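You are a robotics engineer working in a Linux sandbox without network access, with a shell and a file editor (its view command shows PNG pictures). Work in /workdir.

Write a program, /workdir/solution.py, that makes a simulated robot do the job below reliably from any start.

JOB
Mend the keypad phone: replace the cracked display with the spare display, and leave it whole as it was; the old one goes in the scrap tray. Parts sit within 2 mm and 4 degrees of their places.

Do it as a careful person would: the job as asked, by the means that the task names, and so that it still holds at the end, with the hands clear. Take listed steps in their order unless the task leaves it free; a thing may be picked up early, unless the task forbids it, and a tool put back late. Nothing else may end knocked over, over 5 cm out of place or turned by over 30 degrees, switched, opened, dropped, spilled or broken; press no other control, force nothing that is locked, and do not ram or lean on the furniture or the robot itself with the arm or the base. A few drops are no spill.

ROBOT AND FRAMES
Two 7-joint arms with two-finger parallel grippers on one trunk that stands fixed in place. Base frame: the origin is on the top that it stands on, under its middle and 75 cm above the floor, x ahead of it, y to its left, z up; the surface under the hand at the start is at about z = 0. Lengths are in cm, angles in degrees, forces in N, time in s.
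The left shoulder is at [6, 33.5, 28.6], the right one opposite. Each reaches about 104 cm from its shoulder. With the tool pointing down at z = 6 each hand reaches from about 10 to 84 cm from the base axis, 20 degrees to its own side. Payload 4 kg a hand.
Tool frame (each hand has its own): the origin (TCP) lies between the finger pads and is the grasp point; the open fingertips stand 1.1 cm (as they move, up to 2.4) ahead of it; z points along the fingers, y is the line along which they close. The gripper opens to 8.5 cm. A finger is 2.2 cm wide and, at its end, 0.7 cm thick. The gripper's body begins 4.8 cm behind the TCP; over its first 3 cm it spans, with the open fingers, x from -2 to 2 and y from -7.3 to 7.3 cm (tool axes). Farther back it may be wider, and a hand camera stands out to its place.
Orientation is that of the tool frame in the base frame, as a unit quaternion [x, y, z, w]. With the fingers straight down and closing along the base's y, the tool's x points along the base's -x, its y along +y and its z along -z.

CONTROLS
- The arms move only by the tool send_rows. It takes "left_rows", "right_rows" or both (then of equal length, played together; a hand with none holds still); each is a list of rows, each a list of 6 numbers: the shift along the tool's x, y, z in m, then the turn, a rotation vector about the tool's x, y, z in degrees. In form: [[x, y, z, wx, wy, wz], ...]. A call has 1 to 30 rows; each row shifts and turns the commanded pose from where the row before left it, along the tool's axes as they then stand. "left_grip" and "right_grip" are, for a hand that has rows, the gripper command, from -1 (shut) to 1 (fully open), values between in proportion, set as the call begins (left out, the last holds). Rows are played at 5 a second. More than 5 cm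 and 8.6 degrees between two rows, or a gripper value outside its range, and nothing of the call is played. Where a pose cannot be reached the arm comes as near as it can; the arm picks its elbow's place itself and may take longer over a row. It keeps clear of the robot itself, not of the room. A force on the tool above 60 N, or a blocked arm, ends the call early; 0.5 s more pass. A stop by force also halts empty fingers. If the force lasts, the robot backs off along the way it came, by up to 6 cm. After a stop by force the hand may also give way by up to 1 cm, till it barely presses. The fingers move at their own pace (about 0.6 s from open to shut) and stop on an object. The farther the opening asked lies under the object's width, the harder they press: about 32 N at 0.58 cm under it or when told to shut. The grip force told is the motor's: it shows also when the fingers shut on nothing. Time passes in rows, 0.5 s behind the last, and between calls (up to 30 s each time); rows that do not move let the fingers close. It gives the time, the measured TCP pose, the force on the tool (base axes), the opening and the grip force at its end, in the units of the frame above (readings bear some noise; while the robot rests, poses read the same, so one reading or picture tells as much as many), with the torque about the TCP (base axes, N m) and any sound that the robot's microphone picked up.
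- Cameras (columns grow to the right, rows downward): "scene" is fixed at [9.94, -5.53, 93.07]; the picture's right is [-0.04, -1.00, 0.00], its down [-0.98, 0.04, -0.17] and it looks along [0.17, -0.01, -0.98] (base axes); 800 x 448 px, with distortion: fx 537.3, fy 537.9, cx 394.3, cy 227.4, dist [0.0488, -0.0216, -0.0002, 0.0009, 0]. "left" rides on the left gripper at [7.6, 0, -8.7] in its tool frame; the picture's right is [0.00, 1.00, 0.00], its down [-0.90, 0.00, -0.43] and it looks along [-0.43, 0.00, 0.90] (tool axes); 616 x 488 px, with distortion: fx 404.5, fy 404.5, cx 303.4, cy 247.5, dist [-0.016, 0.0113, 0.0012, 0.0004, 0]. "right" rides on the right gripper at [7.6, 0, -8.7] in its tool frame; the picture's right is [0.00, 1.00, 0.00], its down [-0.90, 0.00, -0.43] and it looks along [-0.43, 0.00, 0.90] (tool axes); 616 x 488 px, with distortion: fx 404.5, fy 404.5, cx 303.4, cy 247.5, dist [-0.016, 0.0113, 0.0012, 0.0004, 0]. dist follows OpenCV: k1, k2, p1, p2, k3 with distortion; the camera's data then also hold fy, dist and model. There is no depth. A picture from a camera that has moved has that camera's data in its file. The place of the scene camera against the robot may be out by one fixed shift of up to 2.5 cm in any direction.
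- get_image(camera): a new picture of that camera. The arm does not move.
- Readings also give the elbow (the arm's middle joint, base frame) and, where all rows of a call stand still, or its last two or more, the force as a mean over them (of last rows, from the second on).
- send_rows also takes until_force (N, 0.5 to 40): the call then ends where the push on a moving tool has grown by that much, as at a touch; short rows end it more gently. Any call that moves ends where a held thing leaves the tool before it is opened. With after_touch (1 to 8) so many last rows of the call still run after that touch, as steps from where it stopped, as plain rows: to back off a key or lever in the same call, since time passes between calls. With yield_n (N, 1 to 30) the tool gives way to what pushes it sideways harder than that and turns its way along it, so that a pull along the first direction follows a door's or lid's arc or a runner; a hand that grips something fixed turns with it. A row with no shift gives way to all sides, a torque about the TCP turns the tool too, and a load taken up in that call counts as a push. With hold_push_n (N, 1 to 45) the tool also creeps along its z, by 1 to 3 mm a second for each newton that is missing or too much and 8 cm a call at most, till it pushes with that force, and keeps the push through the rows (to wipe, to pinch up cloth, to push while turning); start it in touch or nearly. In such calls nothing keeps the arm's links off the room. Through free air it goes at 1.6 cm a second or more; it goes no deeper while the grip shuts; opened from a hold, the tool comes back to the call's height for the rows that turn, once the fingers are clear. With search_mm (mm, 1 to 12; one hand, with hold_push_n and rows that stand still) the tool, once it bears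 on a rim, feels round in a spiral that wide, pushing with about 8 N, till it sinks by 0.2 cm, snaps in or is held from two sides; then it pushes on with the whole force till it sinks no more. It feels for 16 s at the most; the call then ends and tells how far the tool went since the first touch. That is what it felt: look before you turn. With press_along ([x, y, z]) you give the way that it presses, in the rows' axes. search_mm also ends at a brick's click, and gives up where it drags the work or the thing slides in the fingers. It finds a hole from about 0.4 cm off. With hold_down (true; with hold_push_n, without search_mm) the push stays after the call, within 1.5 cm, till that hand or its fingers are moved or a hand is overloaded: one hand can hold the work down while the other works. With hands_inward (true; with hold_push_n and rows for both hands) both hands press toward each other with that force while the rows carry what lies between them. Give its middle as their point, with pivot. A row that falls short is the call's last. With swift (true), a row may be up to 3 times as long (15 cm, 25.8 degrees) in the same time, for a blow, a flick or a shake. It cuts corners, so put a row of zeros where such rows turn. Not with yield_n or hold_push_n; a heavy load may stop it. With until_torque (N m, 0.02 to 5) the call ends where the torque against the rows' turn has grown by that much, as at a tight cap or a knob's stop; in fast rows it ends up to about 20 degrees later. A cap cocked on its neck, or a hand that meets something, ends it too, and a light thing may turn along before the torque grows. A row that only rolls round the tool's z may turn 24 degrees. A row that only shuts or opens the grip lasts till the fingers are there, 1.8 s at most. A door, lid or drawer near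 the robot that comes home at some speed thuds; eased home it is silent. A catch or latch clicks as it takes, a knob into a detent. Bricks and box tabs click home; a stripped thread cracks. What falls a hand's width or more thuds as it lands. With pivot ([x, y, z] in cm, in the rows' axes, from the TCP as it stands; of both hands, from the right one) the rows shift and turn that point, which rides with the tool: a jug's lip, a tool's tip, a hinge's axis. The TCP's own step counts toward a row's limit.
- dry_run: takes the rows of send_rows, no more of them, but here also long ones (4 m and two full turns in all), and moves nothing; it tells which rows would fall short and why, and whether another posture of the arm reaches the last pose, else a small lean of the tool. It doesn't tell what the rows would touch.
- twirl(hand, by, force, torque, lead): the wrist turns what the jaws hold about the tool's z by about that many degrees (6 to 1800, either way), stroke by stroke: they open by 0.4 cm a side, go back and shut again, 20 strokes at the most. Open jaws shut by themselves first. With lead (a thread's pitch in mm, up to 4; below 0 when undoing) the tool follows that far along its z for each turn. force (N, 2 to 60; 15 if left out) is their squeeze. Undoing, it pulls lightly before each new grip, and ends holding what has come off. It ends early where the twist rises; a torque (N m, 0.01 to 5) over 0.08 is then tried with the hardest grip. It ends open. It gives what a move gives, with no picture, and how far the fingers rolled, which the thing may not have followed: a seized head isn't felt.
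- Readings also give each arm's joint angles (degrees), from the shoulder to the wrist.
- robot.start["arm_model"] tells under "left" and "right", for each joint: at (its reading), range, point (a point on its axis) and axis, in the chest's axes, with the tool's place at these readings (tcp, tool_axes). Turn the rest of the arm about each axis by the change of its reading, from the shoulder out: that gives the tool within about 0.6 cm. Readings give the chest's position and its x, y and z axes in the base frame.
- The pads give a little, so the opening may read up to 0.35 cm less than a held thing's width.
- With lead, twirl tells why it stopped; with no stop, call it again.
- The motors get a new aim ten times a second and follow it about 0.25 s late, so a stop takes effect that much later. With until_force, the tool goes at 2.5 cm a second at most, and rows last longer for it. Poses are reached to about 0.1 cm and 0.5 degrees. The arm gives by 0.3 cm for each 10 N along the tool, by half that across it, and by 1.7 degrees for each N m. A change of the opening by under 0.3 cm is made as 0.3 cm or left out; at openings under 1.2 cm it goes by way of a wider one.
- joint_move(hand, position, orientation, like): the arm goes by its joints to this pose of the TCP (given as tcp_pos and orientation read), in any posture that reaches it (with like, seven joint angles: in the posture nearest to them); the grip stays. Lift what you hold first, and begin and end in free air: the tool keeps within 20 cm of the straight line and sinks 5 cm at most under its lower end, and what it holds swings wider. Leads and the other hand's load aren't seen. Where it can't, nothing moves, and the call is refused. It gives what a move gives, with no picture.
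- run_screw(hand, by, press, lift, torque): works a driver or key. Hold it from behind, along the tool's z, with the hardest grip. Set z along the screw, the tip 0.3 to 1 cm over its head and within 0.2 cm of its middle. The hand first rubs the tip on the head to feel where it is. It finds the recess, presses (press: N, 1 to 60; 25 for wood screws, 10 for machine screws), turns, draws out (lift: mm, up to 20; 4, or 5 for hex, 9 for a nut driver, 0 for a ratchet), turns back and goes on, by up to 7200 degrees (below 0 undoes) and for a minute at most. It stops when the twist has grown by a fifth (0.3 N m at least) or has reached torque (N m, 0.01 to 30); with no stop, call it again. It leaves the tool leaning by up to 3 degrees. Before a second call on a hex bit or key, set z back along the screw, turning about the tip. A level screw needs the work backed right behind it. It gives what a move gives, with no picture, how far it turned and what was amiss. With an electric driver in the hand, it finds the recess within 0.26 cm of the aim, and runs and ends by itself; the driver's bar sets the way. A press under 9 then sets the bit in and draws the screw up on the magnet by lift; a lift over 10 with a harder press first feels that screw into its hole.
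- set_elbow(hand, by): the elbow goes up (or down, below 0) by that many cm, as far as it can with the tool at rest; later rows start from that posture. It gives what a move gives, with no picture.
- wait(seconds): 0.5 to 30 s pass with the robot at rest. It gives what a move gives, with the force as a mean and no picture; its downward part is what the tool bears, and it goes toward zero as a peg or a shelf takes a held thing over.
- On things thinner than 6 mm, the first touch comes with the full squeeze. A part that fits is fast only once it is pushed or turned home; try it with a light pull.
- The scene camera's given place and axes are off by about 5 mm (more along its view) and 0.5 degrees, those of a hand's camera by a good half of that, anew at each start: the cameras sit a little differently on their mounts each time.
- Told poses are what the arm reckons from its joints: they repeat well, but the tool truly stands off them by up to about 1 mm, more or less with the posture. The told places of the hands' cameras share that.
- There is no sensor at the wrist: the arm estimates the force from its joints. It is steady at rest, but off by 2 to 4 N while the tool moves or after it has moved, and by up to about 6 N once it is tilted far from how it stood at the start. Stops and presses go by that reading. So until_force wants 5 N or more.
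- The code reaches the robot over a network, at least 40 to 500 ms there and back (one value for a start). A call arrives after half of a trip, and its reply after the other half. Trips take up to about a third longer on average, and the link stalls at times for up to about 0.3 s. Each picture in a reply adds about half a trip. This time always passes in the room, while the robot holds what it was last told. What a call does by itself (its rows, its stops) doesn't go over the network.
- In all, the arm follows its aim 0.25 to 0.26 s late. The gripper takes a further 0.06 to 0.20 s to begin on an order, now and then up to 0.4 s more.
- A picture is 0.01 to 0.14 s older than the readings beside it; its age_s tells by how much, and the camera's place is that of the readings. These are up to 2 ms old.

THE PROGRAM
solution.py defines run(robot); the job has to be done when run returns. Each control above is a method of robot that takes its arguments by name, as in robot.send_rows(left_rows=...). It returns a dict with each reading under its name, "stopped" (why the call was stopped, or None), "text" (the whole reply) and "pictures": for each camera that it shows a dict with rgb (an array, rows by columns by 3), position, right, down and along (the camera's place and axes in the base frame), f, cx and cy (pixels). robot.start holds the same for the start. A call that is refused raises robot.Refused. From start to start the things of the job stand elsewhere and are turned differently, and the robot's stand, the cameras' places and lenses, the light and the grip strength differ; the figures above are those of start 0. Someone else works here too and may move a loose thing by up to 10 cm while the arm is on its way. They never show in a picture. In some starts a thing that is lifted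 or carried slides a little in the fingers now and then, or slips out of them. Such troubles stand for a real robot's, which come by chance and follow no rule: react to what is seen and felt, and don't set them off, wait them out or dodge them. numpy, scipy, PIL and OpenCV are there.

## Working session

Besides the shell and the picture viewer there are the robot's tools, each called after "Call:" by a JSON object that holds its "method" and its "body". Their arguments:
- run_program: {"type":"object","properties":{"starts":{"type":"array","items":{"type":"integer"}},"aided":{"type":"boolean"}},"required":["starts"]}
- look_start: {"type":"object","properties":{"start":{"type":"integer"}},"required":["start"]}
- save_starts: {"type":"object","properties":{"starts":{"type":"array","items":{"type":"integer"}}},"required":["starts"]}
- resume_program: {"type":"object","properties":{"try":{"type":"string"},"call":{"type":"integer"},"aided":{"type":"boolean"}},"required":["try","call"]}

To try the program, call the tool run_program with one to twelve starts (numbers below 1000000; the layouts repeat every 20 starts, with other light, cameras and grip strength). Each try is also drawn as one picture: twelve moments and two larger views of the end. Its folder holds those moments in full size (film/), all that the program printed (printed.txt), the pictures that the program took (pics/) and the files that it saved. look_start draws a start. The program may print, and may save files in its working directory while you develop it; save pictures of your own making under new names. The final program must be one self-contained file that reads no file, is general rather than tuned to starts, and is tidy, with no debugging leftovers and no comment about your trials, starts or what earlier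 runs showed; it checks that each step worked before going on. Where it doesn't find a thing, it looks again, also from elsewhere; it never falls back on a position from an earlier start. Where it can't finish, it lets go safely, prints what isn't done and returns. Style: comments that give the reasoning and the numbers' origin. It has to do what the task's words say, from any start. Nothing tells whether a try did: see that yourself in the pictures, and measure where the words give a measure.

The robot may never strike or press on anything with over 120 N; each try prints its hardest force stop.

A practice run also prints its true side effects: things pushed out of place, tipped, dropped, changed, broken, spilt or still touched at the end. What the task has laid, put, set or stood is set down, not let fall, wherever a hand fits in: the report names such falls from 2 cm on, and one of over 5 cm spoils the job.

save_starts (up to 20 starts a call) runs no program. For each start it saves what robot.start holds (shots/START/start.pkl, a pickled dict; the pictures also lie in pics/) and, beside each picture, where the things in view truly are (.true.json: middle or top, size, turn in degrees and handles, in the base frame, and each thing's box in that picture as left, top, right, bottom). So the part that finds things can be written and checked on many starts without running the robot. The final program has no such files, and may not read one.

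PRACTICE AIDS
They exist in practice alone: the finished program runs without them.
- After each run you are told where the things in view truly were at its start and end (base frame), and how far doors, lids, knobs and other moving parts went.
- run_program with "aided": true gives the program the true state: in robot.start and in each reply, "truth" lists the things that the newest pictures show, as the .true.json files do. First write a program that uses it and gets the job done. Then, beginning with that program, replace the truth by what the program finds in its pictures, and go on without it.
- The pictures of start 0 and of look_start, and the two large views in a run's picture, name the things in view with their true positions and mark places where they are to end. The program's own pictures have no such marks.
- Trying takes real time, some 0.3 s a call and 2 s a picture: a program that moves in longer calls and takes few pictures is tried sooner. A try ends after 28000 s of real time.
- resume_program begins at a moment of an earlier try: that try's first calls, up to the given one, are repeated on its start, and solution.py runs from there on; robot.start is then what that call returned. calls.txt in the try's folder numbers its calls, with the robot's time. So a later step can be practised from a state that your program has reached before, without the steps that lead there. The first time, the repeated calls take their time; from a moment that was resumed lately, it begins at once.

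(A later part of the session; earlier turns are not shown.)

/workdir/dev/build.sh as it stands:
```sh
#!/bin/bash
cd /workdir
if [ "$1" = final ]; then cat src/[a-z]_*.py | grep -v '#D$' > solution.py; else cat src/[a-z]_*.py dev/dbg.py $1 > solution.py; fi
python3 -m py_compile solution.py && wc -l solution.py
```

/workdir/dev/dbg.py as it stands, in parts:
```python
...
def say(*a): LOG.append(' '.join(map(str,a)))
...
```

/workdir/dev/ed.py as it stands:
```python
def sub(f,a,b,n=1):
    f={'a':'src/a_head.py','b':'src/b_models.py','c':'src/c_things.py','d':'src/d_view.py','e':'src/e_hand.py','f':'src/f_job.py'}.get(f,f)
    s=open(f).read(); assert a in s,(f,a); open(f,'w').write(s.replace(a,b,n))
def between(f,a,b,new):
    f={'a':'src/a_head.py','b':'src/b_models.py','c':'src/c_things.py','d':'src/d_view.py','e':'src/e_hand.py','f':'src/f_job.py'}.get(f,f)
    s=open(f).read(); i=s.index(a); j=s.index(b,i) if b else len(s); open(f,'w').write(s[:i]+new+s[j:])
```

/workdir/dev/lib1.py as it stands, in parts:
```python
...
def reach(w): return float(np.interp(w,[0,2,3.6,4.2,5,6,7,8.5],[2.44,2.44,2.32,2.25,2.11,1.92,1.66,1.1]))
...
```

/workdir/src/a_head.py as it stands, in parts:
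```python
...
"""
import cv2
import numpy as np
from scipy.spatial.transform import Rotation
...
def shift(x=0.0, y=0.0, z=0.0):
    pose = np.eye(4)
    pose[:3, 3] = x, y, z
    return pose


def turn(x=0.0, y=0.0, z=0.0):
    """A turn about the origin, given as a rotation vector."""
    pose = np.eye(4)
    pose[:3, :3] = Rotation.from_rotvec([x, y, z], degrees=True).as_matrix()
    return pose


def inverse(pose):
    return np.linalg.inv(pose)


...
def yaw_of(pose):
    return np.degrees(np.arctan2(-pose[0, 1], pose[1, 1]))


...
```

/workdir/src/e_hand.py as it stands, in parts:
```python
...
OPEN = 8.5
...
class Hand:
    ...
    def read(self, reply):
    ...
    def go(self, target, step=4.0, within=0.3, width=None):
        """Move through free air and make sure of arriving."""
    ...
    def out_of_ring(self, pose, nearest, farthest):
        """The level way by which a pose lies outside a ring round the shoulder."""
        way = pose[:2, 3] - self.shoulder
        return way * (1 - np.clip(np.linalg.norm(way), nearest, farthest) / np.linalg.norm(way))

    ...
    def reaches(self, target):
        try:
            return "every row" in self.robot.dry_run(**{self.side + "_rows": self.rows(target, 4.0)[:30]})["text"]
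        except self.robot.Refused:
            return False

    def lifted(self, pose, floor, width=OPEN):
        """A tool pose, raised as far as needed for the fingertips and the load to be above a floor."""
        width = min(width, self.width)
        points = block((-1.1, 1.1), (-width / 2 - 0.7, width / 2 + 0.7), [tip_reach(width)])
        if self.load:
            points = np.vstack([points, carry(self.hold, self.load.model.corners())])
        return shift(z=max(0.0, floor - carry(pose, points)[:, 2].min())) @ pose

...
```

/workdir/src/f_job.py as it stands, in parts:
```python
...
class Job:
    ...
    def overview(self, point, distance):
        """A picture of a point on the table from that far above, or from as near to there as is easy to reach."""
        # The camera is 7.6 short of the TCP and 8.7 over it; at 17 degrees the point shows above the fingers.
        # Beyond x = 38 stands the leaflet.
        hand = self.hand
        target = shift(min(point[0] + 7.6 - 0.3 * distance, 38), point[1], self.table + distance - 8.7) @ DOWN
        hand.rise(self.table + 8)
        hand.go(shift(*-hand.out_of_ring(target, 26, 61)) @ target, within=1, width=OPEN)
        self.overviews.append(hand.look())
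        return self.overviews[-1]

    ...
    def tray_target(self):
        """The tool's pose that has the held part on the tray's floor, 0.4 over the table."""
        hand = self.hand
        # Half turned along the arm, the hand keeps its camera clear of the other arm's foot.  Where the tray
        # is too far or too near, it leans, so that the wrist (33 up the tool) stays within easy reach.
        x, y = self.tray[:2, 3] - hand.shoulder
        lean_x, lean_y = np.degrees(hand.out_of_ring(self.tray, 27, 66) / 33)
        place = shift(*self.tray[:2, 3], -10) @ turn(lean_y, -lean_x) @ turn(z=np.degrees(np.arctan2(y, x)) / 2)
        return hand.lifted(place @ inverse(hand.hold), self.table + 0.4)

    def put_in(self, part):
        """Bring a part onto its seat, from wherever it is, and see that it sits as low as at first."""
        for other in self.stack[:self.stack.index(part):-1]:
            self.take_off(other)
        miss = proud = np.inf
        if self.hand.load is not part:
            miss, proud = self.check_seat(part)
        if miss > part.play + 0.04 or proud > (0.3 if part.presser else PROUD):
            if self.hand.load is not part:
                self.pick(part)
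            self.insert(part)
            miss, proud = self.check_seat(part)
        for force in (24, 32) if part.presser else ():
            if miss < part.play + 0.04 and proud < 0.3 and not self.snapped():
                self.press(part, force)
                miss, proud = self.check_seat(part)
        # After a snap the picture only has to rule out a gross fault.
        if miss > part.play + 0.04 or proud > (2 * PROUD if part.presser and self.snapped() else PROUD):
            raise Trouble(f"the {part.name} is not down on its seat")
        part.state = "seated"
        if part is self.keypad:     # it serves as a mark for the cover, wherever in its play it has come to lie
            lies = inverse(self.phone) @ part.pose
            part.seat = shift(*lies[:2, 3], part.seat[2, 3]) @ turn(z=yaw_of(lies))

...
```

View /workdir/runs/038_start149/film.png

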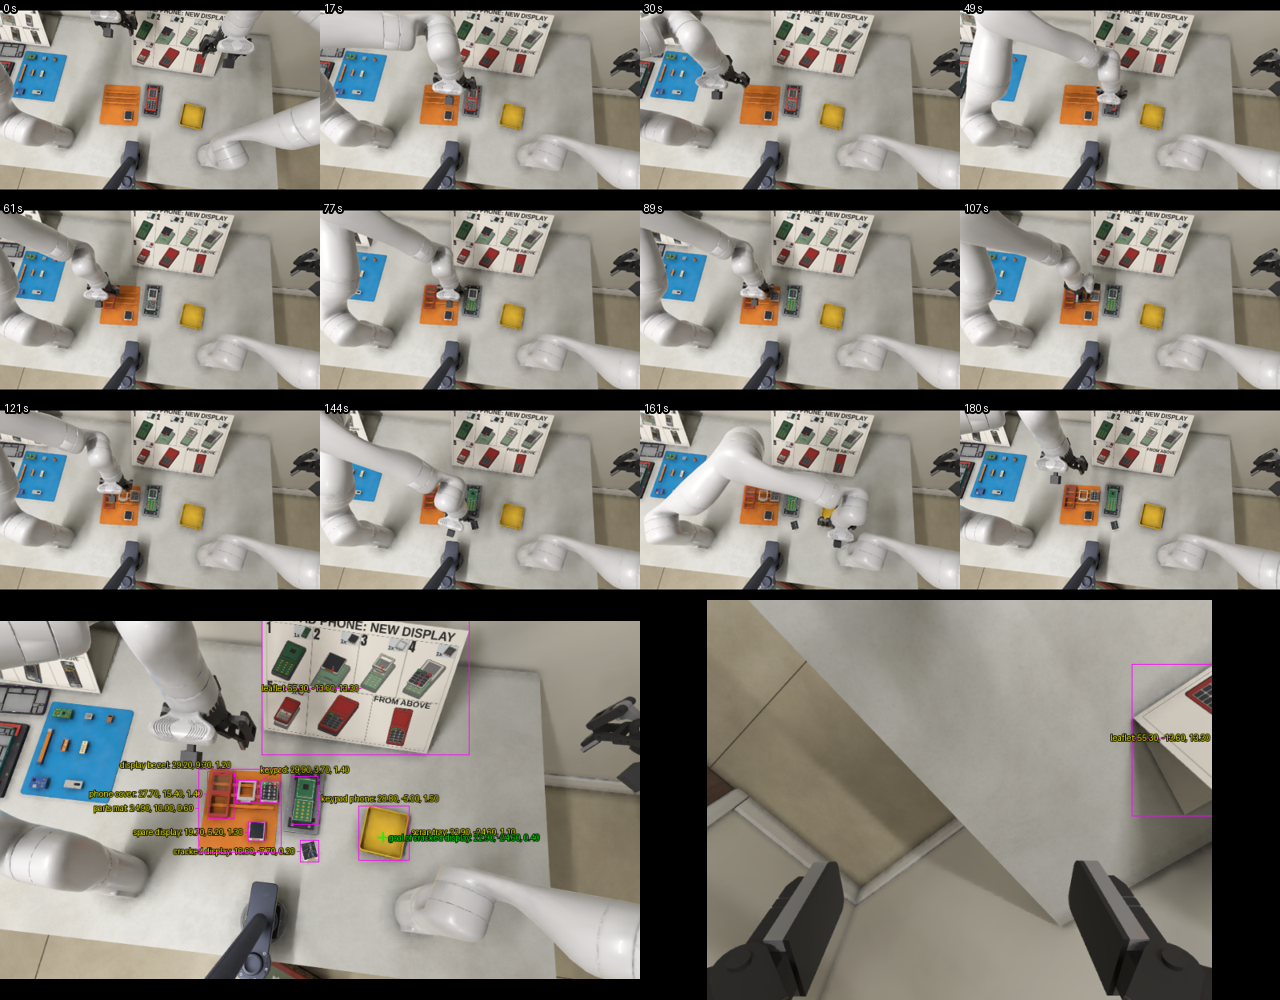

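```bash
cd /workdir; python3 - <<'E'
exec(open('/workdir/dev/ed.py').read())
sub('f','''        hand.go(shift(*-hand.out_of_ring(target, 26, 61)) @ target, within=1, width=OPEN)
''','''        with suppress(Trouble):     # by the other arm's foot it ends short; the picture from there will do
            hand.go(shift(*-hand.out_of_ring(target, 26, 61)) @ target, within=1, width=OPEN)
''')
sub('a','''import cv2
import numpy''','''from contextlib import suppress

import cv2
import numpy''')
between('f','''        # Half turned along the arm''','''    def put_in''','''        # Where the tray is too far or too near, the hand leans, so that the wrist (33 up the tool) stays in easy reach.
        lean_x, lean_y = np.degrees(hand.out_of_ring(self.tray, 27, 66) / 33)
        place = shift(*self.tray[:2, 3], -10) @ turn(lean_y, -lean_x)
        # Half turned along the arm, or more if need be, it keeps its camera clear of the other arm's foot.
        x, y = self.tray[:2, 3] - hand.shoulder
        targets = [hand.lifted(place @ turn(z=share * np.degrees(np.arctan2(y, x))) @ inverse(hand.hold),
                               self.table + 0.4) for share in (0.5, 0.75, 1.0)]
        return next((target for target in targets if hand.reaches(target)), targets[0])

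''')
E
cat > /tmp/xmove2.py <<'E'

# ---- experiment: the tray is believed to be by the right arm's foot, once before and once after the pick
_ct=Job.check_tray
def _check(self):
    if not hasattr(self,'x1'):
        self.x1=1; self.tray=shift(14.8-self.tray[0,3],-27.3-self.tray[1,3])@self.tray; say('XX tray off early')
    return _ct(self)
Job.check_tray=_check
_pk=Job.pick
def _pick(self,part):
    _pk(self,part)
    if part is self.cracked and not hasattr(part,'xx'):
        part.xx=1; self.tray=shift(14.8-self.tray[0,3],-27.3-self.tray[1,3])@self.tray; say('XX tray off late')
Job.pick=_pick
_re=Hand.reaches
def _reach(self,t):
    r=_re(self,t); say('   reaches',r,t[:3,3].round(1),round(yaw_of(t))); return r
Hand.reaches=_reach
E
dev/build.sh /tmp/xmove2.py; cat src/[a-z]_*.py | grep -v '#D$' | awk 'length>120{print FNR": "length}'
```

```text
1323 solution.py
```

Call:
{"method": "run_program", "body": {"starts": [149,139,133], "aided": true}}

```text
start 149: the program ran to its end; ended at 260 s after 215 calls; force stops 0; side effects: none; picture: runs/039_start149/film.png
truly, at the start (base frame, cm): spare display middle [19.7, 5.2, 1.3], turned -86.0 degrees; keypad middle [26.2, -5.0, 2.3], turned -90.0 degrees; display bezel middle [31.3, -5.0, 2.2], turned -90.0 degrees; phone cover middle [28.8, -5.0, 2.2], turned -90.0 degrees; cracked display middle [31.5, -5.0, 2.2], turned -90.0 degrees; scrap top [22.9, -24.6, 0.4], turned -97.0 degrees; leaflet middle [55.3, -13.6, 13.3], turned -93.0 degrees; keypad phone middle [28.8, -5.0, 1.5], turned -90.0 degrees; parts mat middle [24.9, 10.0, 0.6], turned -86.0 degrees; scrap tray middle [22.9, -24.6, 1.1], turned -97.0 degrees
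truly, at the end (base frame, cm): spare display middle [31.6, -5.1, 2.2], turned -90.0 degrees; keypad middle [26.3, -5.1, 2.4], turned -90.0 degrees; display bezel middle [31.3, -5.1, 2.2], turned -90.0 degrees; phone cover middle [28.8, -5.1, 2.2], turned -90.0 degrees; cracked display middle [20.3, -22.3, 0.6], turned -97.0 degrees; scrap top [22.9, -24.7, 0.4], turned -97.0 degrees; parts mat middle [24.9, 10.0, 0.6], turned -86.0 degrees; keypad phone middle [28.8, -5.1, 1.5], turned -90.0 degrees; leaflet middle [55.3, -13.6, 13.3], turned -93.0 degrees; scrap tray middle [22.9, -24.7, 1.1], turned -97.0 degrees
put the cracked display in the scrap tray: the hand ended 2.0 cm and 3 degrees short of its aim
put the cracked display in the scrap tray: the cracked display slipped out of the fingers
put the cracked display in the scrap tray: the cracked display slipped out of the fingers
The phone is whole again with the spare display, and the cracked one is in the scrap tray.
END calls 215 pictures 59 t 260.2

start 139: the program ran to its end; ended at 344 s after 243 calls; force stops 0; side effects: none; picture: runs/039_start139/film.png
truly, at the start (base frame, cm): spare display middle [19.6, 8.9, 1.3], turned -123.0 degrees; keypad middle [26.2, -10.0, 2.3], turned -90.0 degrees; display bezel middle [31.3, -10.0, 2.2], turned -90.0 degrees; phone cover middle [28.8, -10.0, 2.2], turned -90.0 degrees; cracked display middle [31.5, -10.0, 2.2], turned -90.0 degrees; scrap top [32.0, -31.3, 0.4], turned -126.0 degrees; leaflet middle [56.4, -1.6, 13.3], turned -90.0 degrees; scrap tray middle [32.0, -31.3, 1.1], turned -126.0 degrees; keypad phone middle [28.8, -10.0, 1.5], turned -90.0 degrees; parts mat middle [26.6, 9.6, 0.6], turned -123.0 degrees
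truly, at the end (base frame, cm): spare display middle [31.5, -10.0, 2.2], turned -90.0 degrees; keypad middle [26.2, -10.0, 2.3], turned -90.0 degrees; display bezel middle [31.2, -10.0, 2.2], turned -90.0 degrees; phone cover middle [28.8, -10.0, 2.2], turned -90.0 degrees; cracked display middle [32.1, -31.5, 0.6], turned -124.0 degrees; scrap top [32.0, -31.3, 0.4], turned -126.0 degrees; parts mat middle [26.6, 9.6, 0.6], turned -123.0 degrees; keypad phone middle [28.8, -10.0, 1.5], turned -90.0 degrees; leaflet middle [56.4, -1.6, 13.3], turned -90.0 degrees; scrap tray middle [32.0, -31.3, 1.1], turned -126.0 degrees; shield can middle [44.5, 42.2, 1.2], turned -90.0 degrees
put the cracked display in the scrap tray: the hand ended 3.9 cm and 7 degrees short of its aim
The phone is whole again with the spare display, and the cracked one is in the scrap tray.
END calls 243 pictures 66 t 344.1

start 133: the program ran to its end; ended at 407 s after 238 calls; force stops 0; side effects: none; picture: runs/039_start133/film.png
truly, at the start (base frame, cm): spare display middle [15.1, 6.7, 1.3], turned -70.0 degrees; keypad middle [21.2, -5.0, 2.3], turned -90.0 degrees; display bezel middle [26.3, -5.0, 2.2], turned -90.0 degrees; phone cover middle [23.8, -5.0, 2.2], turned -90.0 degrees; cracked display middle [26.5, -5.0, 2.2], turned -90.0 degrees; scrap top [13.5, -17.5, 0.4], turned -80.0 degrees; leaflet middle [52.7, -0.7, 13.3], turned -92.0 degrees
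truly, at the end (base frame, cm): spare display middle [26.5, -5.0, 2.2], turned -90.0 degrees; keypad middle [21.3, -5.0, 2.3], turned -90.0 degrees; display bezel middle [26.3, -5.0, 2.2], turned -90.0 degrees; phone cover middle [23.8, -5.0, 2.2], turned -90.0 degrees; cracked display middle [13.5, -17.6, 0.6], turned -131.0 degrees; scrap top [13.5, -17.5, 0.4], turned -80.0 degrees; parts mat middle [18.7, 12.7, 0.6], turned -70.0 degrees; keypad phone middle [23.8, -5.0, 1.5], turned -90.0 degrees; leaflet middle [52.7, -0.7, 13.3], turned -92.0 degrees; scrap tray middle [13.5, -17.5, 1.1], turned -80.0 degrees
put the cracked display in the scrap tray: the hand ended 2.2 cm and 4 degrees short of its aim
The phone is whole again with the spare display, and the cracked one is in the scrap tray.
END calls 238 pictures 65 t 407.0
```

```bash
cd /workdir; for s in 149 139 133; do echo == $s; awk '/XX tray off late/{f=1} f' runs/039_start$s/log.txt | grep -v "^ *#" | cut -c1-170 | head -9; done
```

```text
== 149
XX tray off late
   reaches False [ 14.9 -27.4   2.8] -41
   reaches False [ 14.8 -27.4   2.8] -61
   reaches False [ 14.8 -27.4   2.8] -82
      mv [ 16.628 -22.418   0.01   -0.278  -0.148  40.692] err [ 0.088  1.918  0.177 -0.117 -0.077 -3.219] [-0.1 -2.   0.3] 
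      mv [ 0.02  -1.92  -0.181  0.117  0.077  3.219] err [ 0.076  1.982  0.087 -0.156 -0.184 -3.364] [ 0.1 -2.   0.6] 
      mv [ 0.04  -1.983 -0.093  0.156  0.184  3.364] err [ 0.07   1.974  0.087 -0.156 -0.184 -3.364] [ 0.1 -2.   0.5] 
      mv [ 0.046 -1.975 -0.093  0.156  0.184  3.364] err [ 0.07   1.974  0.087 -0.156 -0.184 -3.364] [ 0.2 -2.   0.6] 
>> put the cracked display in the scrap tray: the hand ended 2.0 cm and 3 degrees short of its aim [#26 c104]
== 139
XX tray off late
   reaches False [ 14.9 -27.3   2.8] -41
   reaches False [ 14.8 -27.4   2.8] -61
   reaches False [ 14.8 -27.4   2.8] -82
      mv [ 16.78  -17.372   0.031   0.252  -0.227  41.068] err [-0.237  3.826  0.104 -0.142 -0.191 -6.65 ] [ 0.7 -1.6 -1.7] 
      mv [ 0.678 -3.773 -0.115  0.142  0.191  6.65 ] err [-0.218  3.849  0.024  0.073 -0.271 -6.76 ] [ 0.5 -2.5 -1.6] 
      mv [ 0.67  -3.797 -0.021 -0.073  0.271  6.76 ] err [-0.218  3.849  0.034  0.073 -0.271 -6.76 ] [ 0.5 -2.5 -1.6] 
      mv [ 0.669 -3.797 -0.031 -0.073  0.271  6.76 ] err [-0.218  3.849  0.034  0.073 -0.271 -6.76 ] [ 0.5 -2.5 -1.6] 
>> put the cracked display in the scrap tray: the hand ended 3.9 cm and 7 degrees short of its aim [#27 c109]
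== 133
XX tray off late
   reaches False [ 14.8 -27.3   2.8] -41
   reaches False [ 14.8 -27.3   2.8] -61
   reaches False [ 14.8 -27.3   2.8] -82
      mv [ 11.449 -22.373  -0.043  -0.647  -0.003  40.276] err [ 0.542  2.163 -0.011  0.008 -0.135 -3.688] [ 0.3 -0.9 -0.9] 
      mv [-0.402 -2.194  0.013 -0.008  0.135  3.688] err [ 0.542  2.163  0.009  0.008 -0.134 -3.797] [ 0.1 -1.  -1.2] 
      mv [-0.398 -2.194 -0.007 -0.008  0.134  3.797] err [ 0.542  2.163 -0.001  0.008 -0.134 -3.797] [ 0.1 -1.1 -1.2] 
      mv [-0.398 -2.194  0.003 -0.008  0.134  3.797] err [ 0.542  2.163 -0.001  0.008 -0.134 -3.797] [ 0.1 -1.1 -1.1] 
>> put the cracked display in the scrap tray: the hand ended 2.2 cm and 4 degrees short of its aim [#25 c102]
```

```bash
cd /workdir; python3 - <<'E'
exec(open('/workdir/dev/ed.py').read())
between('f','''        # Where the tray is too far or too near, the hand leans''','''    def put_in''','''        # Half turned along the arm, the hand keeps its camera clear of the other arm's foot.  Where the tray
        # is too far or too near, it leans, so that the wrist (33 up the tool) stays within easy reach.
        x, y = self.tray[:2, 3] - hand.shoulder
        lean_x, lean_y = np.degrees(hand.out_of_ring(self.tray, 27, 66) / 33)
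        place = shift(*self.tray[:2, 3], -10) @ turn(lean_y, -lean_x) @ turn(z=np.degrees(np.arctan2(y, x)) / 2)
        return hand.lifted(place @ inverse(hand.hold), self.table + 0.4)

''')
E
dev/build.sh final; diff dev/final_036.py solution.py; awk 'length>120{print FNR": "length}' solution.py; grep -n -i "trial\|start [0-9]\|run [0-9]\|debug\|earlier\|TODO" solution.py; md5sum solution.py; cp solution.py dev/final_040.py
```

```text
1233 solution.py
13a14,15
> from contextlib import suppress
> 
809c811,812
<         hand.go(shift(*-hand.out_of_ring(target, 26, 61)) @ target, within=1, width=OPEN)
---
>         with suppress(Trouble):     # by the other arm's foot it ends short; the picture from there will do
>             hand.go(shift(*-hand.out_of_ring(target, 26, 61)) @ target, within=1, width=OPEN)
68e2feaa910ca52a5ec19850cacccfd0  solution.py
```

Call:
{"method": "run_program", "body": {"starts": [155,156,157,158,159,160,161,162,163,164,165,166], "aided": false}}

```text
start 155: the program ran to its end; ended at 260 s after 185 calls; force stops 0; side effects: none; picture: runs/040_start155/film.png
truly, at the start (base frame, cm): spare display middle [25.1, 12.0, 1.3], turned -95.0 degrees; keypad middle [26.2, -5.0, 2.3], turned -90.0 degrees; display bezel middle [31.3, -5.0, 2.2], turned -90.0 degrees; phone cover middle [28.8, -5.0, 2.2], turned -90.0 degrees; cracked display middle [31.5, -5.0, 2.2], turned -90.0 degrees; scrap top [35.6, -27.4, 0.4], turned -114.0 degrees; leaflet middle [57.2, -15.4, 13.3], turned -85.0 degrees; scrap tray middle [35.6, -27.4, 1.1], turned -114.0 degrees; keypad phone middle [28.8, -5.0, 1.5], turned -90.0 degrees; parts mat middle [31.0, 16.0, 0.6], turned -95.0 degrees
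truly, at the end (base frame, cm): spare display middle [31.6, -5.0, 2.2], turned -90.0 degrees; keypad middle [26.3, -5.0, 2.3], turned -90.0 degrees; display bezel middle [31.3, -5.0, 2.2], turned -90.0 degrees; phone cover middle [28.8, -5.0, 2.2], turned -90.0 degrees; cracked display middle [35.7, -27.6, 0.6], turned -122.0 degrees; scrap top [35.6, -27.4, 0.4], turned -114.0 degrees; parts mat middle [31.0, 16.0, 0.6], turned -95.0 degrees; keypad phone middle [28.8, -5.0, 1.5], turned -90.0 degrees; leaflet middle [57.2, -15.4, 13.3], turned -85.0 degrees
The phone is whole again with the spare display, and the cracked one is in the scrap tray.

start 156: the program ran to its end; ended at 255 s after 212 calls; force stops 0; side effects: none; picture: runs/040_start156/film.png
truly, at the start (base frame, cm): spare display middle [28.6, 11.5, 1.3], turned -90.0 degrees; keypad middle [26.2, -5.0, 2.3], turned -90.0 degrees; display bezel middle [31.3, -5.0, 2.2], turned -90.0 degrees; phone cover middle [28.8, -5.0, 2.2], turned -90.0 degrees; cracked display middle [31.5, -5.0, 2.2], turned -90.0 degrees; scrap top [33.6, -24.5, 0.4], turned -101.0 degrees; parts mat middle [34.1, 15.9, 0.6], turned -90.0 degrees; leaflet middle [59.6, -14.0, 13.3], turned -93.0 degrees; keypad phone middle [28.8, -5.0, 1.5], turned -90.0 degrees; scrap tray middle [33.6, -24.5, 1.1], turned -101.0 degrees
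truly, at the end (base frame, cm): spare display middle [31.4, -5.1, 2.2], turned -90.0 degrees; keypad middle [26.2, -5.1, 2.4], turned -90.0 degrees; display bezel middle [31.2, -5.1, 2.2], turned -90.0 degrees; phone cover middle [28.8, -5.1, 2.2], turned -90.0 degrees; cracked display middle [33.7, -24.6, 0.6], turned -122.0 degrees; scrap top [33.6, -24.5, 0.4], turned -101.0 degrees; parts mat middle [34.1, 15.9, 0.6], turned -90.0 degrees; keypad phone middle [28.8, -5.1, 1.5], turned -90.0 degrees; leaflet middle [59.6, -14.0, 13.3], turned -93.0 degrees; scrap tray middle [33.6, -24.5, 1.1], turned -101.0 degrees
fit the spare display: the spare display is not down on its seat
The phone is whole again with the spare display, and the cracked one is in the scrap tray.

start 157: the program ran to its end; ended at 263 s after 184 calls; force stops 0; side effects: none; picture: runs/040_start157/film.png
truly, at the start (base frame, cm): spare display middle [27.2, 11.0, 1.3], turned -106.0 degrees; keypad middle [26.2, -5.0, 2.3], turned -90.0 degrees; display bezel middle [31.3, -5.0, 2.2], turned -90.0 degrees; phone cover middle [28.8, -5.0, 2.2], turned -90.0 degrees; cracked display middle [31.5, -5.0, 2.2], turned -90.0 degrees; scrap top [23.2, -27.5, 0.4], turned -69.0 degrees; leaflet middle [58.1, -10.1, 13.3], turned -87.0 degrees; scrap tray middle [23.2, -27.5, 1.1], turned -69.0 degrees; parts mat middle [33.7, 13.9, 0.6], turned -106.0 degrees; keypad phone middle [28.8, -5.0, 1.5], turned -90.0 degrees
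truly, at the end (base frame, cm): spare display middle [31.5, -5.0, 2.2], turned -90.0 degrees; keypad middle [26.3, -5.0, 2.3], turned -90.0 degrees; display bezel middle [31.3, -5.0, 2.2], turned -90.0 degrees; phone cover middle [28.8, -5.0, 2.2], turned -90.0 degrees; cracked display middle [23.3, -27.5, 0.6], turned -127.0 degrees; scrap top [23.2, -27.5, 0.4], turned -69.0 degrees; parts mat middle [33.7, 13.9, 0.6], turned -106.0 degrees; keypad phone middle [28.8, -5.0, 1.5], turned -90.0 degrees; leaflet middle [58.1, -10.1, 13.3], turned -87.0 degrees; scrap tray middle [23.2, -27.5, 1.1], turned -69.0 degrees
The phone is whole again with the spare display, and the cracked one is in the scrap tray.

start 158: the program ran to its end; ended at 333 s after 190 calls; force stops 0; side effects: none; picture: runs/040_start158/film.png
truly, at the start (base frame, cm): spare display middle [21.6, 10.6, 1.3], turned -81.0 degrees; keypad middle [26.2, -5.0, 2.3], turned -90.0 degrees; display bezel middle [31.3, -5.0, 2.2], turned -90.0 degrees; phone cover middle [28.8, -5.0, 2.2], turned -90.0 degrees; cracked display middle [31.5, -5.0, 2.2], turned -90.0 degrees; scrap top [21.8, -25.4, 0.4], turned -72.0 degrees; leaflet middle [57.6, 0.2, 13.3], turned -85.0 degrees; scrap tray middle [21.8, -25.4, 1.1], turned -72.0 degrees; parts mat middle [26.3, 15.9, 0.6], turned -81.0 degrees; keypad phone middle [28.8, -5.0, 1.5], turned -90.0 degrees
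truly, at the end (base frame, cm): spare display middle [31.5, -5.1, 2.2], turned -90.0 degrees; keypad middle [26.2, -5.1, 2.4], turned -90.0 degrees; display bezel middle [31.2, -5.0, 2.2], turned -90.0 degrees; phone cover middle [28.8, -5.0, 2.2], turned -90.0 degrees; cracked display middle [21.8, -25.5, 0.6], turned -127.0 degrees; scrap top [21.8, -25.5, 0.4], turned -72.0 degrees; parts mat middle [26.3, 15.9, 0.6], turned -81.0 degrees; keypad phone middle [28.8, -5.0, 1.5], turned -90.0 degrees; leaflet middle [57.6, 0.2, 13.3], turned -85.0 degrees
The phone is whole again with the spare display, and the cracked one is in the scrap tray.

start 159: the program ran to its end; ended at 254 s after 187 calls; force stops 0; side effects: none; picture: runs/040_start159/film.png
truly, at the start (base frame, cm): spare display middle [19.6, 8.9, 1.3], turned -123.0 degrees; keypad middle [26.2, -10.0, 2.3], turned -90.0 degrees; display bezel middle [31.3, -10.0, 2.2], turned -90.0 degrees; phone cover middle [28.8, -10.0, 2.2], turned -90.0 degrees; cracked display middle [31.5, -10.0, 2.2], turned -90.0 degrees; scrap top [32.0, -31.3, 0.4], turned -126.0 degrees; leaflet middle [56.4, -1.6, 13.3], turned -90.0 degrees; scrap tray middle [32.0, -31.3, 1.1], turned -126.0 degrees; keypad phone middle [28.8, -10.0, 1.5], turned -90.0 degrees; parts mat middle [26.6, 9.6, 0.6], turned -123.0 degrees
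truly, at the end (base frame, cm): spare display middle [31.5, -10.0, 2.2], turned -90.0 degrees; keypad middle [26.3, -10.1, 2.4], turned -90.0 degrees; display bezel middle [31.3, -10.1, 2.2], turned -90.0 degrees; phone cover middle [28.8, -10.1, 2.2], turned -90.0 degrees; cracked display middle [32.1, -31.5, 0.6], turned -123.0 degrees; scrap top [32.0, -31.4, 0.4], turned -126.0 degrees; parts mat middle [26.6, 9.6, 0.6], turned -123.0 degrees; keypad phone middle [28.8, -10.1, 1.5], turned -90.0 degrees; leaflet middle [56.4, -1.6, 13.3], turned -90.0 degrees; scrap tray middle [32.0, -31.4, 1.1], turned -126.0 degrees; shield can middle [44.5, 42.2, 1.2], turned -90.0 degrees
The phone is whole again with the spare display, and the cracked one is in the scrap tray.

start 160: the program ran to its end; ended at 239 s after 189 calls; force stops 0; side effects: none; picture: runs/040_start160/film.png
truly, at the start (base frame, cm): spare display middle [26.5, 11.3, 1.3], turned -86.0 degrees; keypad middle [26.2, -5.0, 2.3], turned -90.0 degrees; display bezel middle [31.3, -5.0, 2.2], turned -90.0 degrees; phone cover middle [28.8, -5.0, 2.2], turned -90.0 degrees; cracked display middle [31.5, -5.0, 2.2], turned -90.0 degrees; scrap top [27.6, -21.6, 0.4], turned -90.0 degrees; leaflet middle [57.3, -4.9, 13.3], turned -97.0 degrees; scrap tray middle [27.6, -21.6, 1.1], turned -90.0 degrees; parts mat middle [31.6, 16.2, 0.6], turned -86.0 degrees; keypad phone middle [28.8, -5.0, 1.5], turned -90.0 degrees
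truly, at the end (base frame, cm): spare display middle [31.5, -5.0, 2.2], turned -90.0 degrees; keypad middle [26.2, -5.0, 2.3], turned -90.0 degrees; display bezel middle [31.2, -5.0, 2.2], turned -90.0 degrees; phone cover middle [28.8, -5.0, 2.2], turned -90.0 degrees; cracked display middle [27.7, -21.6, 0.6], turned -124.0 degrees; scrap top [27.6, -21.6, 0.4], turned -90.0 degrees; parts mat middle [31.6, 16.2, 0.6], turned -86.0 degrees; keypad phone middle [28.8, -5.0, 1.5], turned -90.0 degrees; leaflet middle [57.3, -4.9, 13.3], turned -97.0 degrees; scrap tray middle [27.6, -21.6, 1.1], turned -90.0 degrees
The phone is whole again with the spare display, and the cracked one is in the scrap tray.

start 161: the program ran to its end; ended at 291 s after 188 calls; force stops 0; side effects: none; picture: runs/040_start161/film.png
truly, at the start (base frame, cm): spare display middle [21.8, 12.2, 1.3], turned -85.0 degrees; keypad middle [26.2, -5.0, 2.3], turned -90.0 degrees; display bezel middle [31.3, -5.0, 2.2], turned -90.0 degrees; phone cover middle [28.8, -5.0, 2.2], turned -90.0 degrees; cracked display middle [31.5, -5.0, 2.2], turned -90.0 degrees; scrap top [25.2, -22.2, 0.4], turned -66.0 degrees; leaflet middle [55.9, -4.3, 13.3], turned -85.0 degrees; parts mat middle [26.9, 17.1, 0.6], turned -85.0 degrees; keypad phone middle [28.8, -5.0, 1.5], turned -90.0 degrees; scrap tray middle [25.2, -22.2, 1.1], turned -66.0 degrees; shield can middle [44.5, 47.2, 1.2], turned -90.0 degrees
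truly, at the end (base frame, cm): spare display middle [31.5, -5.0, 2.2], turned -90.0 degrees; keypad middle [26.2, -5.0, 2.3], turned -90.0 degrees; display bezel middle [31.2, -5.0, 2.2], turned -90.0 degrees; phone cover middle [28.8, -5.0, 2.2], turned -90.0 degrees; cracked display middle [25.2, -22.3, 0.6], turned -125.0 degrees; scrap top [25.2, -22.2, 0.4], turned -66.0 degrees; parts mat middle [26.9, 17.1, 0.6], turned -85.0 degrees; keypad phone middle [28.8, -5.0, 1.5], turned -90.0 degrees; leaflet middle [55.9, -4.3, 13.3], turned -85.0 degrees; scrap tray middle [25.2, -22.2, 1.1], turned -66.0 degrees
The phone is whole again with the spare display, and the cracked one is in the scrap tray.

start 162: the program ran to its end; ended at 252 s after 206 calls; force stops 0; side effects: none; picture: runs/040_start162/film.png
truly, at the start (base frame, cm): spare display middle [33.1, 9.1, 1.3], turned -69.0 degrees; keypad middle [26.2, -5.0, 2.3], turned -90.0 degrees; display bezel middle [31.3, -5.0, 2.2], turned -90.0 degrees; phone cover middle [28.8, -5.0, 2.2], turned -90.0 degrees; cracked display middle [31.5, -5.0, 2.2], turned -90.0 degrees; scrap top [23.1, -17.0, 0.4], turned -87.0 degrees; parts mat middle [36.6, 15.3, 0.6], turned -69.0 degrees; leaflet middle [60.5, -11.3, 13.3], turned -91.0 degrees; keypad phone middle [28.8, -5.0, 1.5], turned -90.0 degrees; shield can middle [44.5, 47.2, 1.2], turned -90.0 degrees; scrap tray middle [23.1, -17.0, 1.1], turned -87.0 degrees; aerial module middle [35.9, 51.4, 1.3], turned -90.0 degrees; card reader middle [44.5, 52.6, 1.2], turned -90.0 degrees
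truly, at the end (base frame, cm): spare display middle [31.5, -5.0, 2.2], turned -90.0 degrees; keypad middle [26.2, -5.0, 2.3], turned -90.0 degrees; display bezel middle [31.2, -5.0, 2.2], turned -90.0 degrees; phone cover middle [28.8, -5.0, 2.2], turned -90.0 degrees; cracked display middle [23.1, -17.0, 0.6], turned -126.0 degrees; scrap top [23.1, -17.0, 0.4], turned -87.0 degrees; parts mat middle [36.6, 15.3, 0.6], turned -69.0 degrees; keypad phone middle [28.8, -5.0, 1.5], turned -90.0 degrees; scrap tray middle [23.1, -17.0, 1.1], turned -87.0 degrees; leaflet middle [60.5, -11.3, 13.3], turned -91.0 degrees
fit the cover: the cover needs a new grip
The phone is whole again with the spare display, and the cracked one is in the scrap tray.

start 163: the program ran to its end; ended at 294 s after 193 calls; force stops 0; side effects: none; picture: runs/040_start163/film.png
truly, at the start (base frame, cm): spare display middle [24.4, 11.6, 1.3], turned -93.0 degrees; keypad middle [26.2, -5.0, 2.3], turned -90.0 degrees; display bezel middle [31.3, -5.0, 2.2], turned -90.0 degrees; phone cover middle [28.8, -5.0, 2.2], turned -90.0 degrees; cracked display middle [31.5, -5.0, 2.2], turned -90.0 degrees; scrap top [17.2, -18.3, 0.4], turned -65.0 degrees; leaflet middle [55.1, -7.4, 13.3], turned -90.0 degrees; parts mat middle [30.1, 15.8, 0.6], turned -93.0 degrees; shield can middle [44.5, 47.2, 1.2], turned -90.0 degrees; keypad phone middle [28.8, -5.0, 1.5], turned -90.0 degrees; scrap tray middle [17.2, -18.3, 1.1], turned -65.0 degrees; card reader middle [44.5, 52.6, 1.2], turned -90.0 degrees; aerial module middle [35.9, 51.4, 1.3], turned -90.0 degrees
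truly, at the end (base frame, cm): spare display middle [31.5, -5.0, 2.2], turned -90.0 degrees; keypad middle [26.2, -5.0, 2.3], turned -90.0 degrees; display bezel middle [31.3, -5.0, 2.2], turned -90.0 degrees; phone cover middle [28.8, -5.0, 2.2], turned -90.0 degrees; cracked display middle [17.2, -18.4, 0.6], turned -129.0 degrees; scrap top [17.2, -18.3, 0.4], turned -65.0 degrees; parts mat middle [30.1, 15.8, 0.6], turned -93.0 degrees; keypad phone middle [28.8, -5.0, 1.5], turned -90.0 degrees; leaflet middle [55.1, -7.4, 13.3], turned -90.0 degrees; scrap tray middle [17.2, -18.3, 1.1], turned -65.0 degrees
The phone is whole again with the spare display, and the cracked one is in the scrap tray.

start 164: the program ran to its end; ended at 229 s after 181 calls; force stops 0; side effects: none; picture: runs/040_start164/film.png
truly, at the start (base frame, cm): spare display middle [19.0, 9.1, 1.3], turned -90.0 degrees; keypad middle [26.2, -5.0, 2.3], turned -90.0 degrees; display bezel middle [31.3, -5.0, 2.2], turned -90.0 degrees; phone cover middle [28.8, -5.0, 2.2], turned -90.0 degrees; cracked display middle [31.5, -5.0, 2.2], turned -90.0 degrees; scrap top [21.2, -19.0, 0.4], turned -103.0 degrees; leaflet middle [57.6, 1.8, 13.3], turned -90.0 degrees; scrap tray middle [21.2, -19.0, 1.1], turned -103.0 degrees; parts mat middle [24.5, 13.6, 0.6], turned -90.0 degrees
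truly, at the end (base frame, cm): spare display middle [31.5, -5.0, 2.2], turned -90.0 degrees; keypad middle [26.3, -5.0, 2.3], turned -90.0 degrees; display bezel middle [31.3, -5.0, 2.2], turned -90.0 degrees; phone cover middle [28.8, -5.0, 2.2], turned -90.0 degrees; cracked display middle [21.4, -19.0, 0.6], turned -127.0 degrees; scrap top [21.2, -19.0, 0.4], turned -103.0 degrees; parts mat middle [24.5, 13.6, 0.6], turned -90.0 degrees; keypad phone middle [28.8, -5.0, 1.5], turned -90.0 degrees; leaflet middle [57.6, 1.8, 13.3], turned -90.0 degrees; scrap tray middle [21.2, -19.0, 1.1], turned -103.0 degrees
The phone is whole again with the spare display, and the cracked one is in the scrap tray.

start 165: the program ran to its end; ended at 286 s after 199 calls; force stops 0; side effects: none; picture: runs/040_start165/film.png
truly, at the start (base frame, cm): spare display middle [20.8, 6.7, 1.3], turned -73.0 degrees; keypad middle [26.2, -5.0, 2.3], turned -90.0 degrees; display bezel middle [31.3, -5.0, 2.2], turned -90.0 degrees; phone cover middle [28.8, -5.0, 2.2], turned -90.0 degrees; cracked display middle [31.5, -5.0, 2.2], turned -90.0 degrees; scrap top [36.4, -19.7, 0.4], turned -91.0 degrees; leaflet middle [55.9, -7.6, 13.3], turned -88.0 degrees; scrap tray middle [36.4, -19.7, 1.1], turned -91.0 degrees; parts mat middle [24.8, 12.6, 0.6], turned -73.0 degrees; keypad phone middle [28.8, -5.0, 1.5], turned -90.0 degrees
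truly, at the end (base frame, cm): spare display middle [31.5, -5.0, 2.2], turned -90.0 degrees; keypad middle [26.2, -5.0, 2.3], turned -90.0 degrees; display bezel middle [31.2, -5.0, 2.2], turned -90.0 degrees; phone cover middle [28.8, -5.0, 2.2], turned -90.0 degrees; cracked display middle [36.6, -19.7, 0.6], turned -120.0 degrees; scrap top [36.4, -19.7, 0.4], turned -91.0 degrees; parts mat middle [24.8, 12.6, 0.6], turned -73.0 degrees; keypad phone middle [28.8, -5.0, 1.5], turned -90.0 degrees; leaflet middle [55.9, -7.6, 13.3], turned -88.0 degrees; scrap tray middle [36.4, -19.7, 1.1], turned -91.0 degrees
The phone is whole again with the spare display, and the cracked one is in the scrap tray.

start 166: the program ran to its end; ended at 256 s after 194 calls; force stops 0; side effects: none; picture: runs/040_start166/film.png
truly, at the start (base frame, cm): spare display middle [20.4, 11.8, 1.3], turned -115.0 degrees; keypad middle [21.2, -5.0, 2.3], turned -90.0 degrees; display bezel middle [26.3, -5.0, 2.2], turned -90.0 degrees; phone cover middle [23.8, -5.0, 2.2], turned -90.0 degrees; cracked display middle [26.5, -5.0, 2.2], turned -90.0 degrees; scrap top [23.3, -16.3, 0.4], turned 104.0 degrees; leaflet middle [53.6, -1.7, 13.3], turned -86.0 degrees; parts mat middle [27.3, 13.5, 0.6], turned -115.0 degrees; keypad phone middle [23.8, -5.0, 1.5], turned -90.0 degrees; scrap tray middle [23.3, -16.3, 1.1], turned 104.0 degrees
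truly, at the end (base frame, cm): spare display middle [26.5, -5.0, 2.2], turned -90.0 degrees; keypad middle [21.3, -5.0, 2.3], turned -90.0 degrees; display bezel middle [26.3, -5.0, 2.2], turned -90.0 degrees; phone cover middle [23.8, -5.0, 2.2], turned -90.0 degrees; cracked display middle [23.4, -16.4, 0.6], turned -125.0 degrees; scrap top [23.3, -16.3, 0.4], turned 104.0 degrees; parts mat middle [27.3, 13.5, 0.6], turned -115.0 degrees; keypad phone middle [23.8, -5.0, 1.5], turned -90.0 degrees; leaflet middle [53.6, -1.7, 13.3], turned -86.0 degrees; scrap tray middle [23.3, -16.3, 1.1], turned 104.0 degrees
take off the keypad: the keypad slipped out of the fingers
The phone is whole again with the spare display, and the cracked one is in the scrap tray.
```

```bash
cd /workdir; python3 dev/endcheck.py 040
```

```text
start155 cover dz [0.4 0.4 0.4 0.4] keypad dz [0.3 0.3 0.3 0.2] keypad dxy [ 0.2 -0. ] 0.76
start156 cover dz [ 0.1 -0.2 -0.1 -0.3] keypad dz [-0.1 -0.2 -0.1 -0.2] keypad dxy [-0.4  0. ] 0.74
start157 cover dz [0.3 0.1 0.4 0.2] keypad dz [0.1 0.1 0.  0.1] keypad dxy [ 0.4 -0.2] 0.79
start158 cover dz [ 0.3  0.3 -0.1  0. ] keypad dz [0.2 0.1 0.2 0.2] keypad dxy [-0.1 -0.1] 0.8
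start159 cover dz [0.5 0.4 0.3 0.2] keypad dz [ 0.1 -0.   0.2  0.1] keypad dxy [ 0.4 -0.1] 0.81
start160 cover dz [-0.1 -0.1 -0.2 -0.1] keypad dz [-0.  -0.1 -0.1 -0.1] keypad dxy [-0.2 -0. ] 0.82
start161 cover dz [-0.4 -0.4 -0.1 -0.1] keypad dz [-0.1 -0.2 -0.1 -0.2] keypad dxy [ 0.1 -0.3] 0.8
start162 cover dz [ 0.1  0.3 -0.5 -0.2] keypad dz [0.2 0.2 0.3 0.3] keypad dxy [-0.4 -0.2] 0.79
start163 cover dz [-0.2 -0.3 -0.1 -0.1] keypad dz [-0.3 -0.2 -0.2 -0.1] keypad dxy [-0.1  0. ] 0.8
start164 cover dz [0.4 0.8 0.3 0.6] keypad dz [0.1 0.2 0.1 0.2] keypad dxy [0.3 0. ] 0.81
start165 cover dz [ 0.1  0.3 -0.5 -0.4] keypad dz [-0.2 -0.3 -0.2 -0.2] keypad dxy [-0.2 -0. ] 0.83
start166 cover dz [ 0.2  0.5 -0.2  0.1] keypad dz [-0.  -0.1  0.  -0. ] keypad dxy [ 0.2 -0. ] 0.76
```

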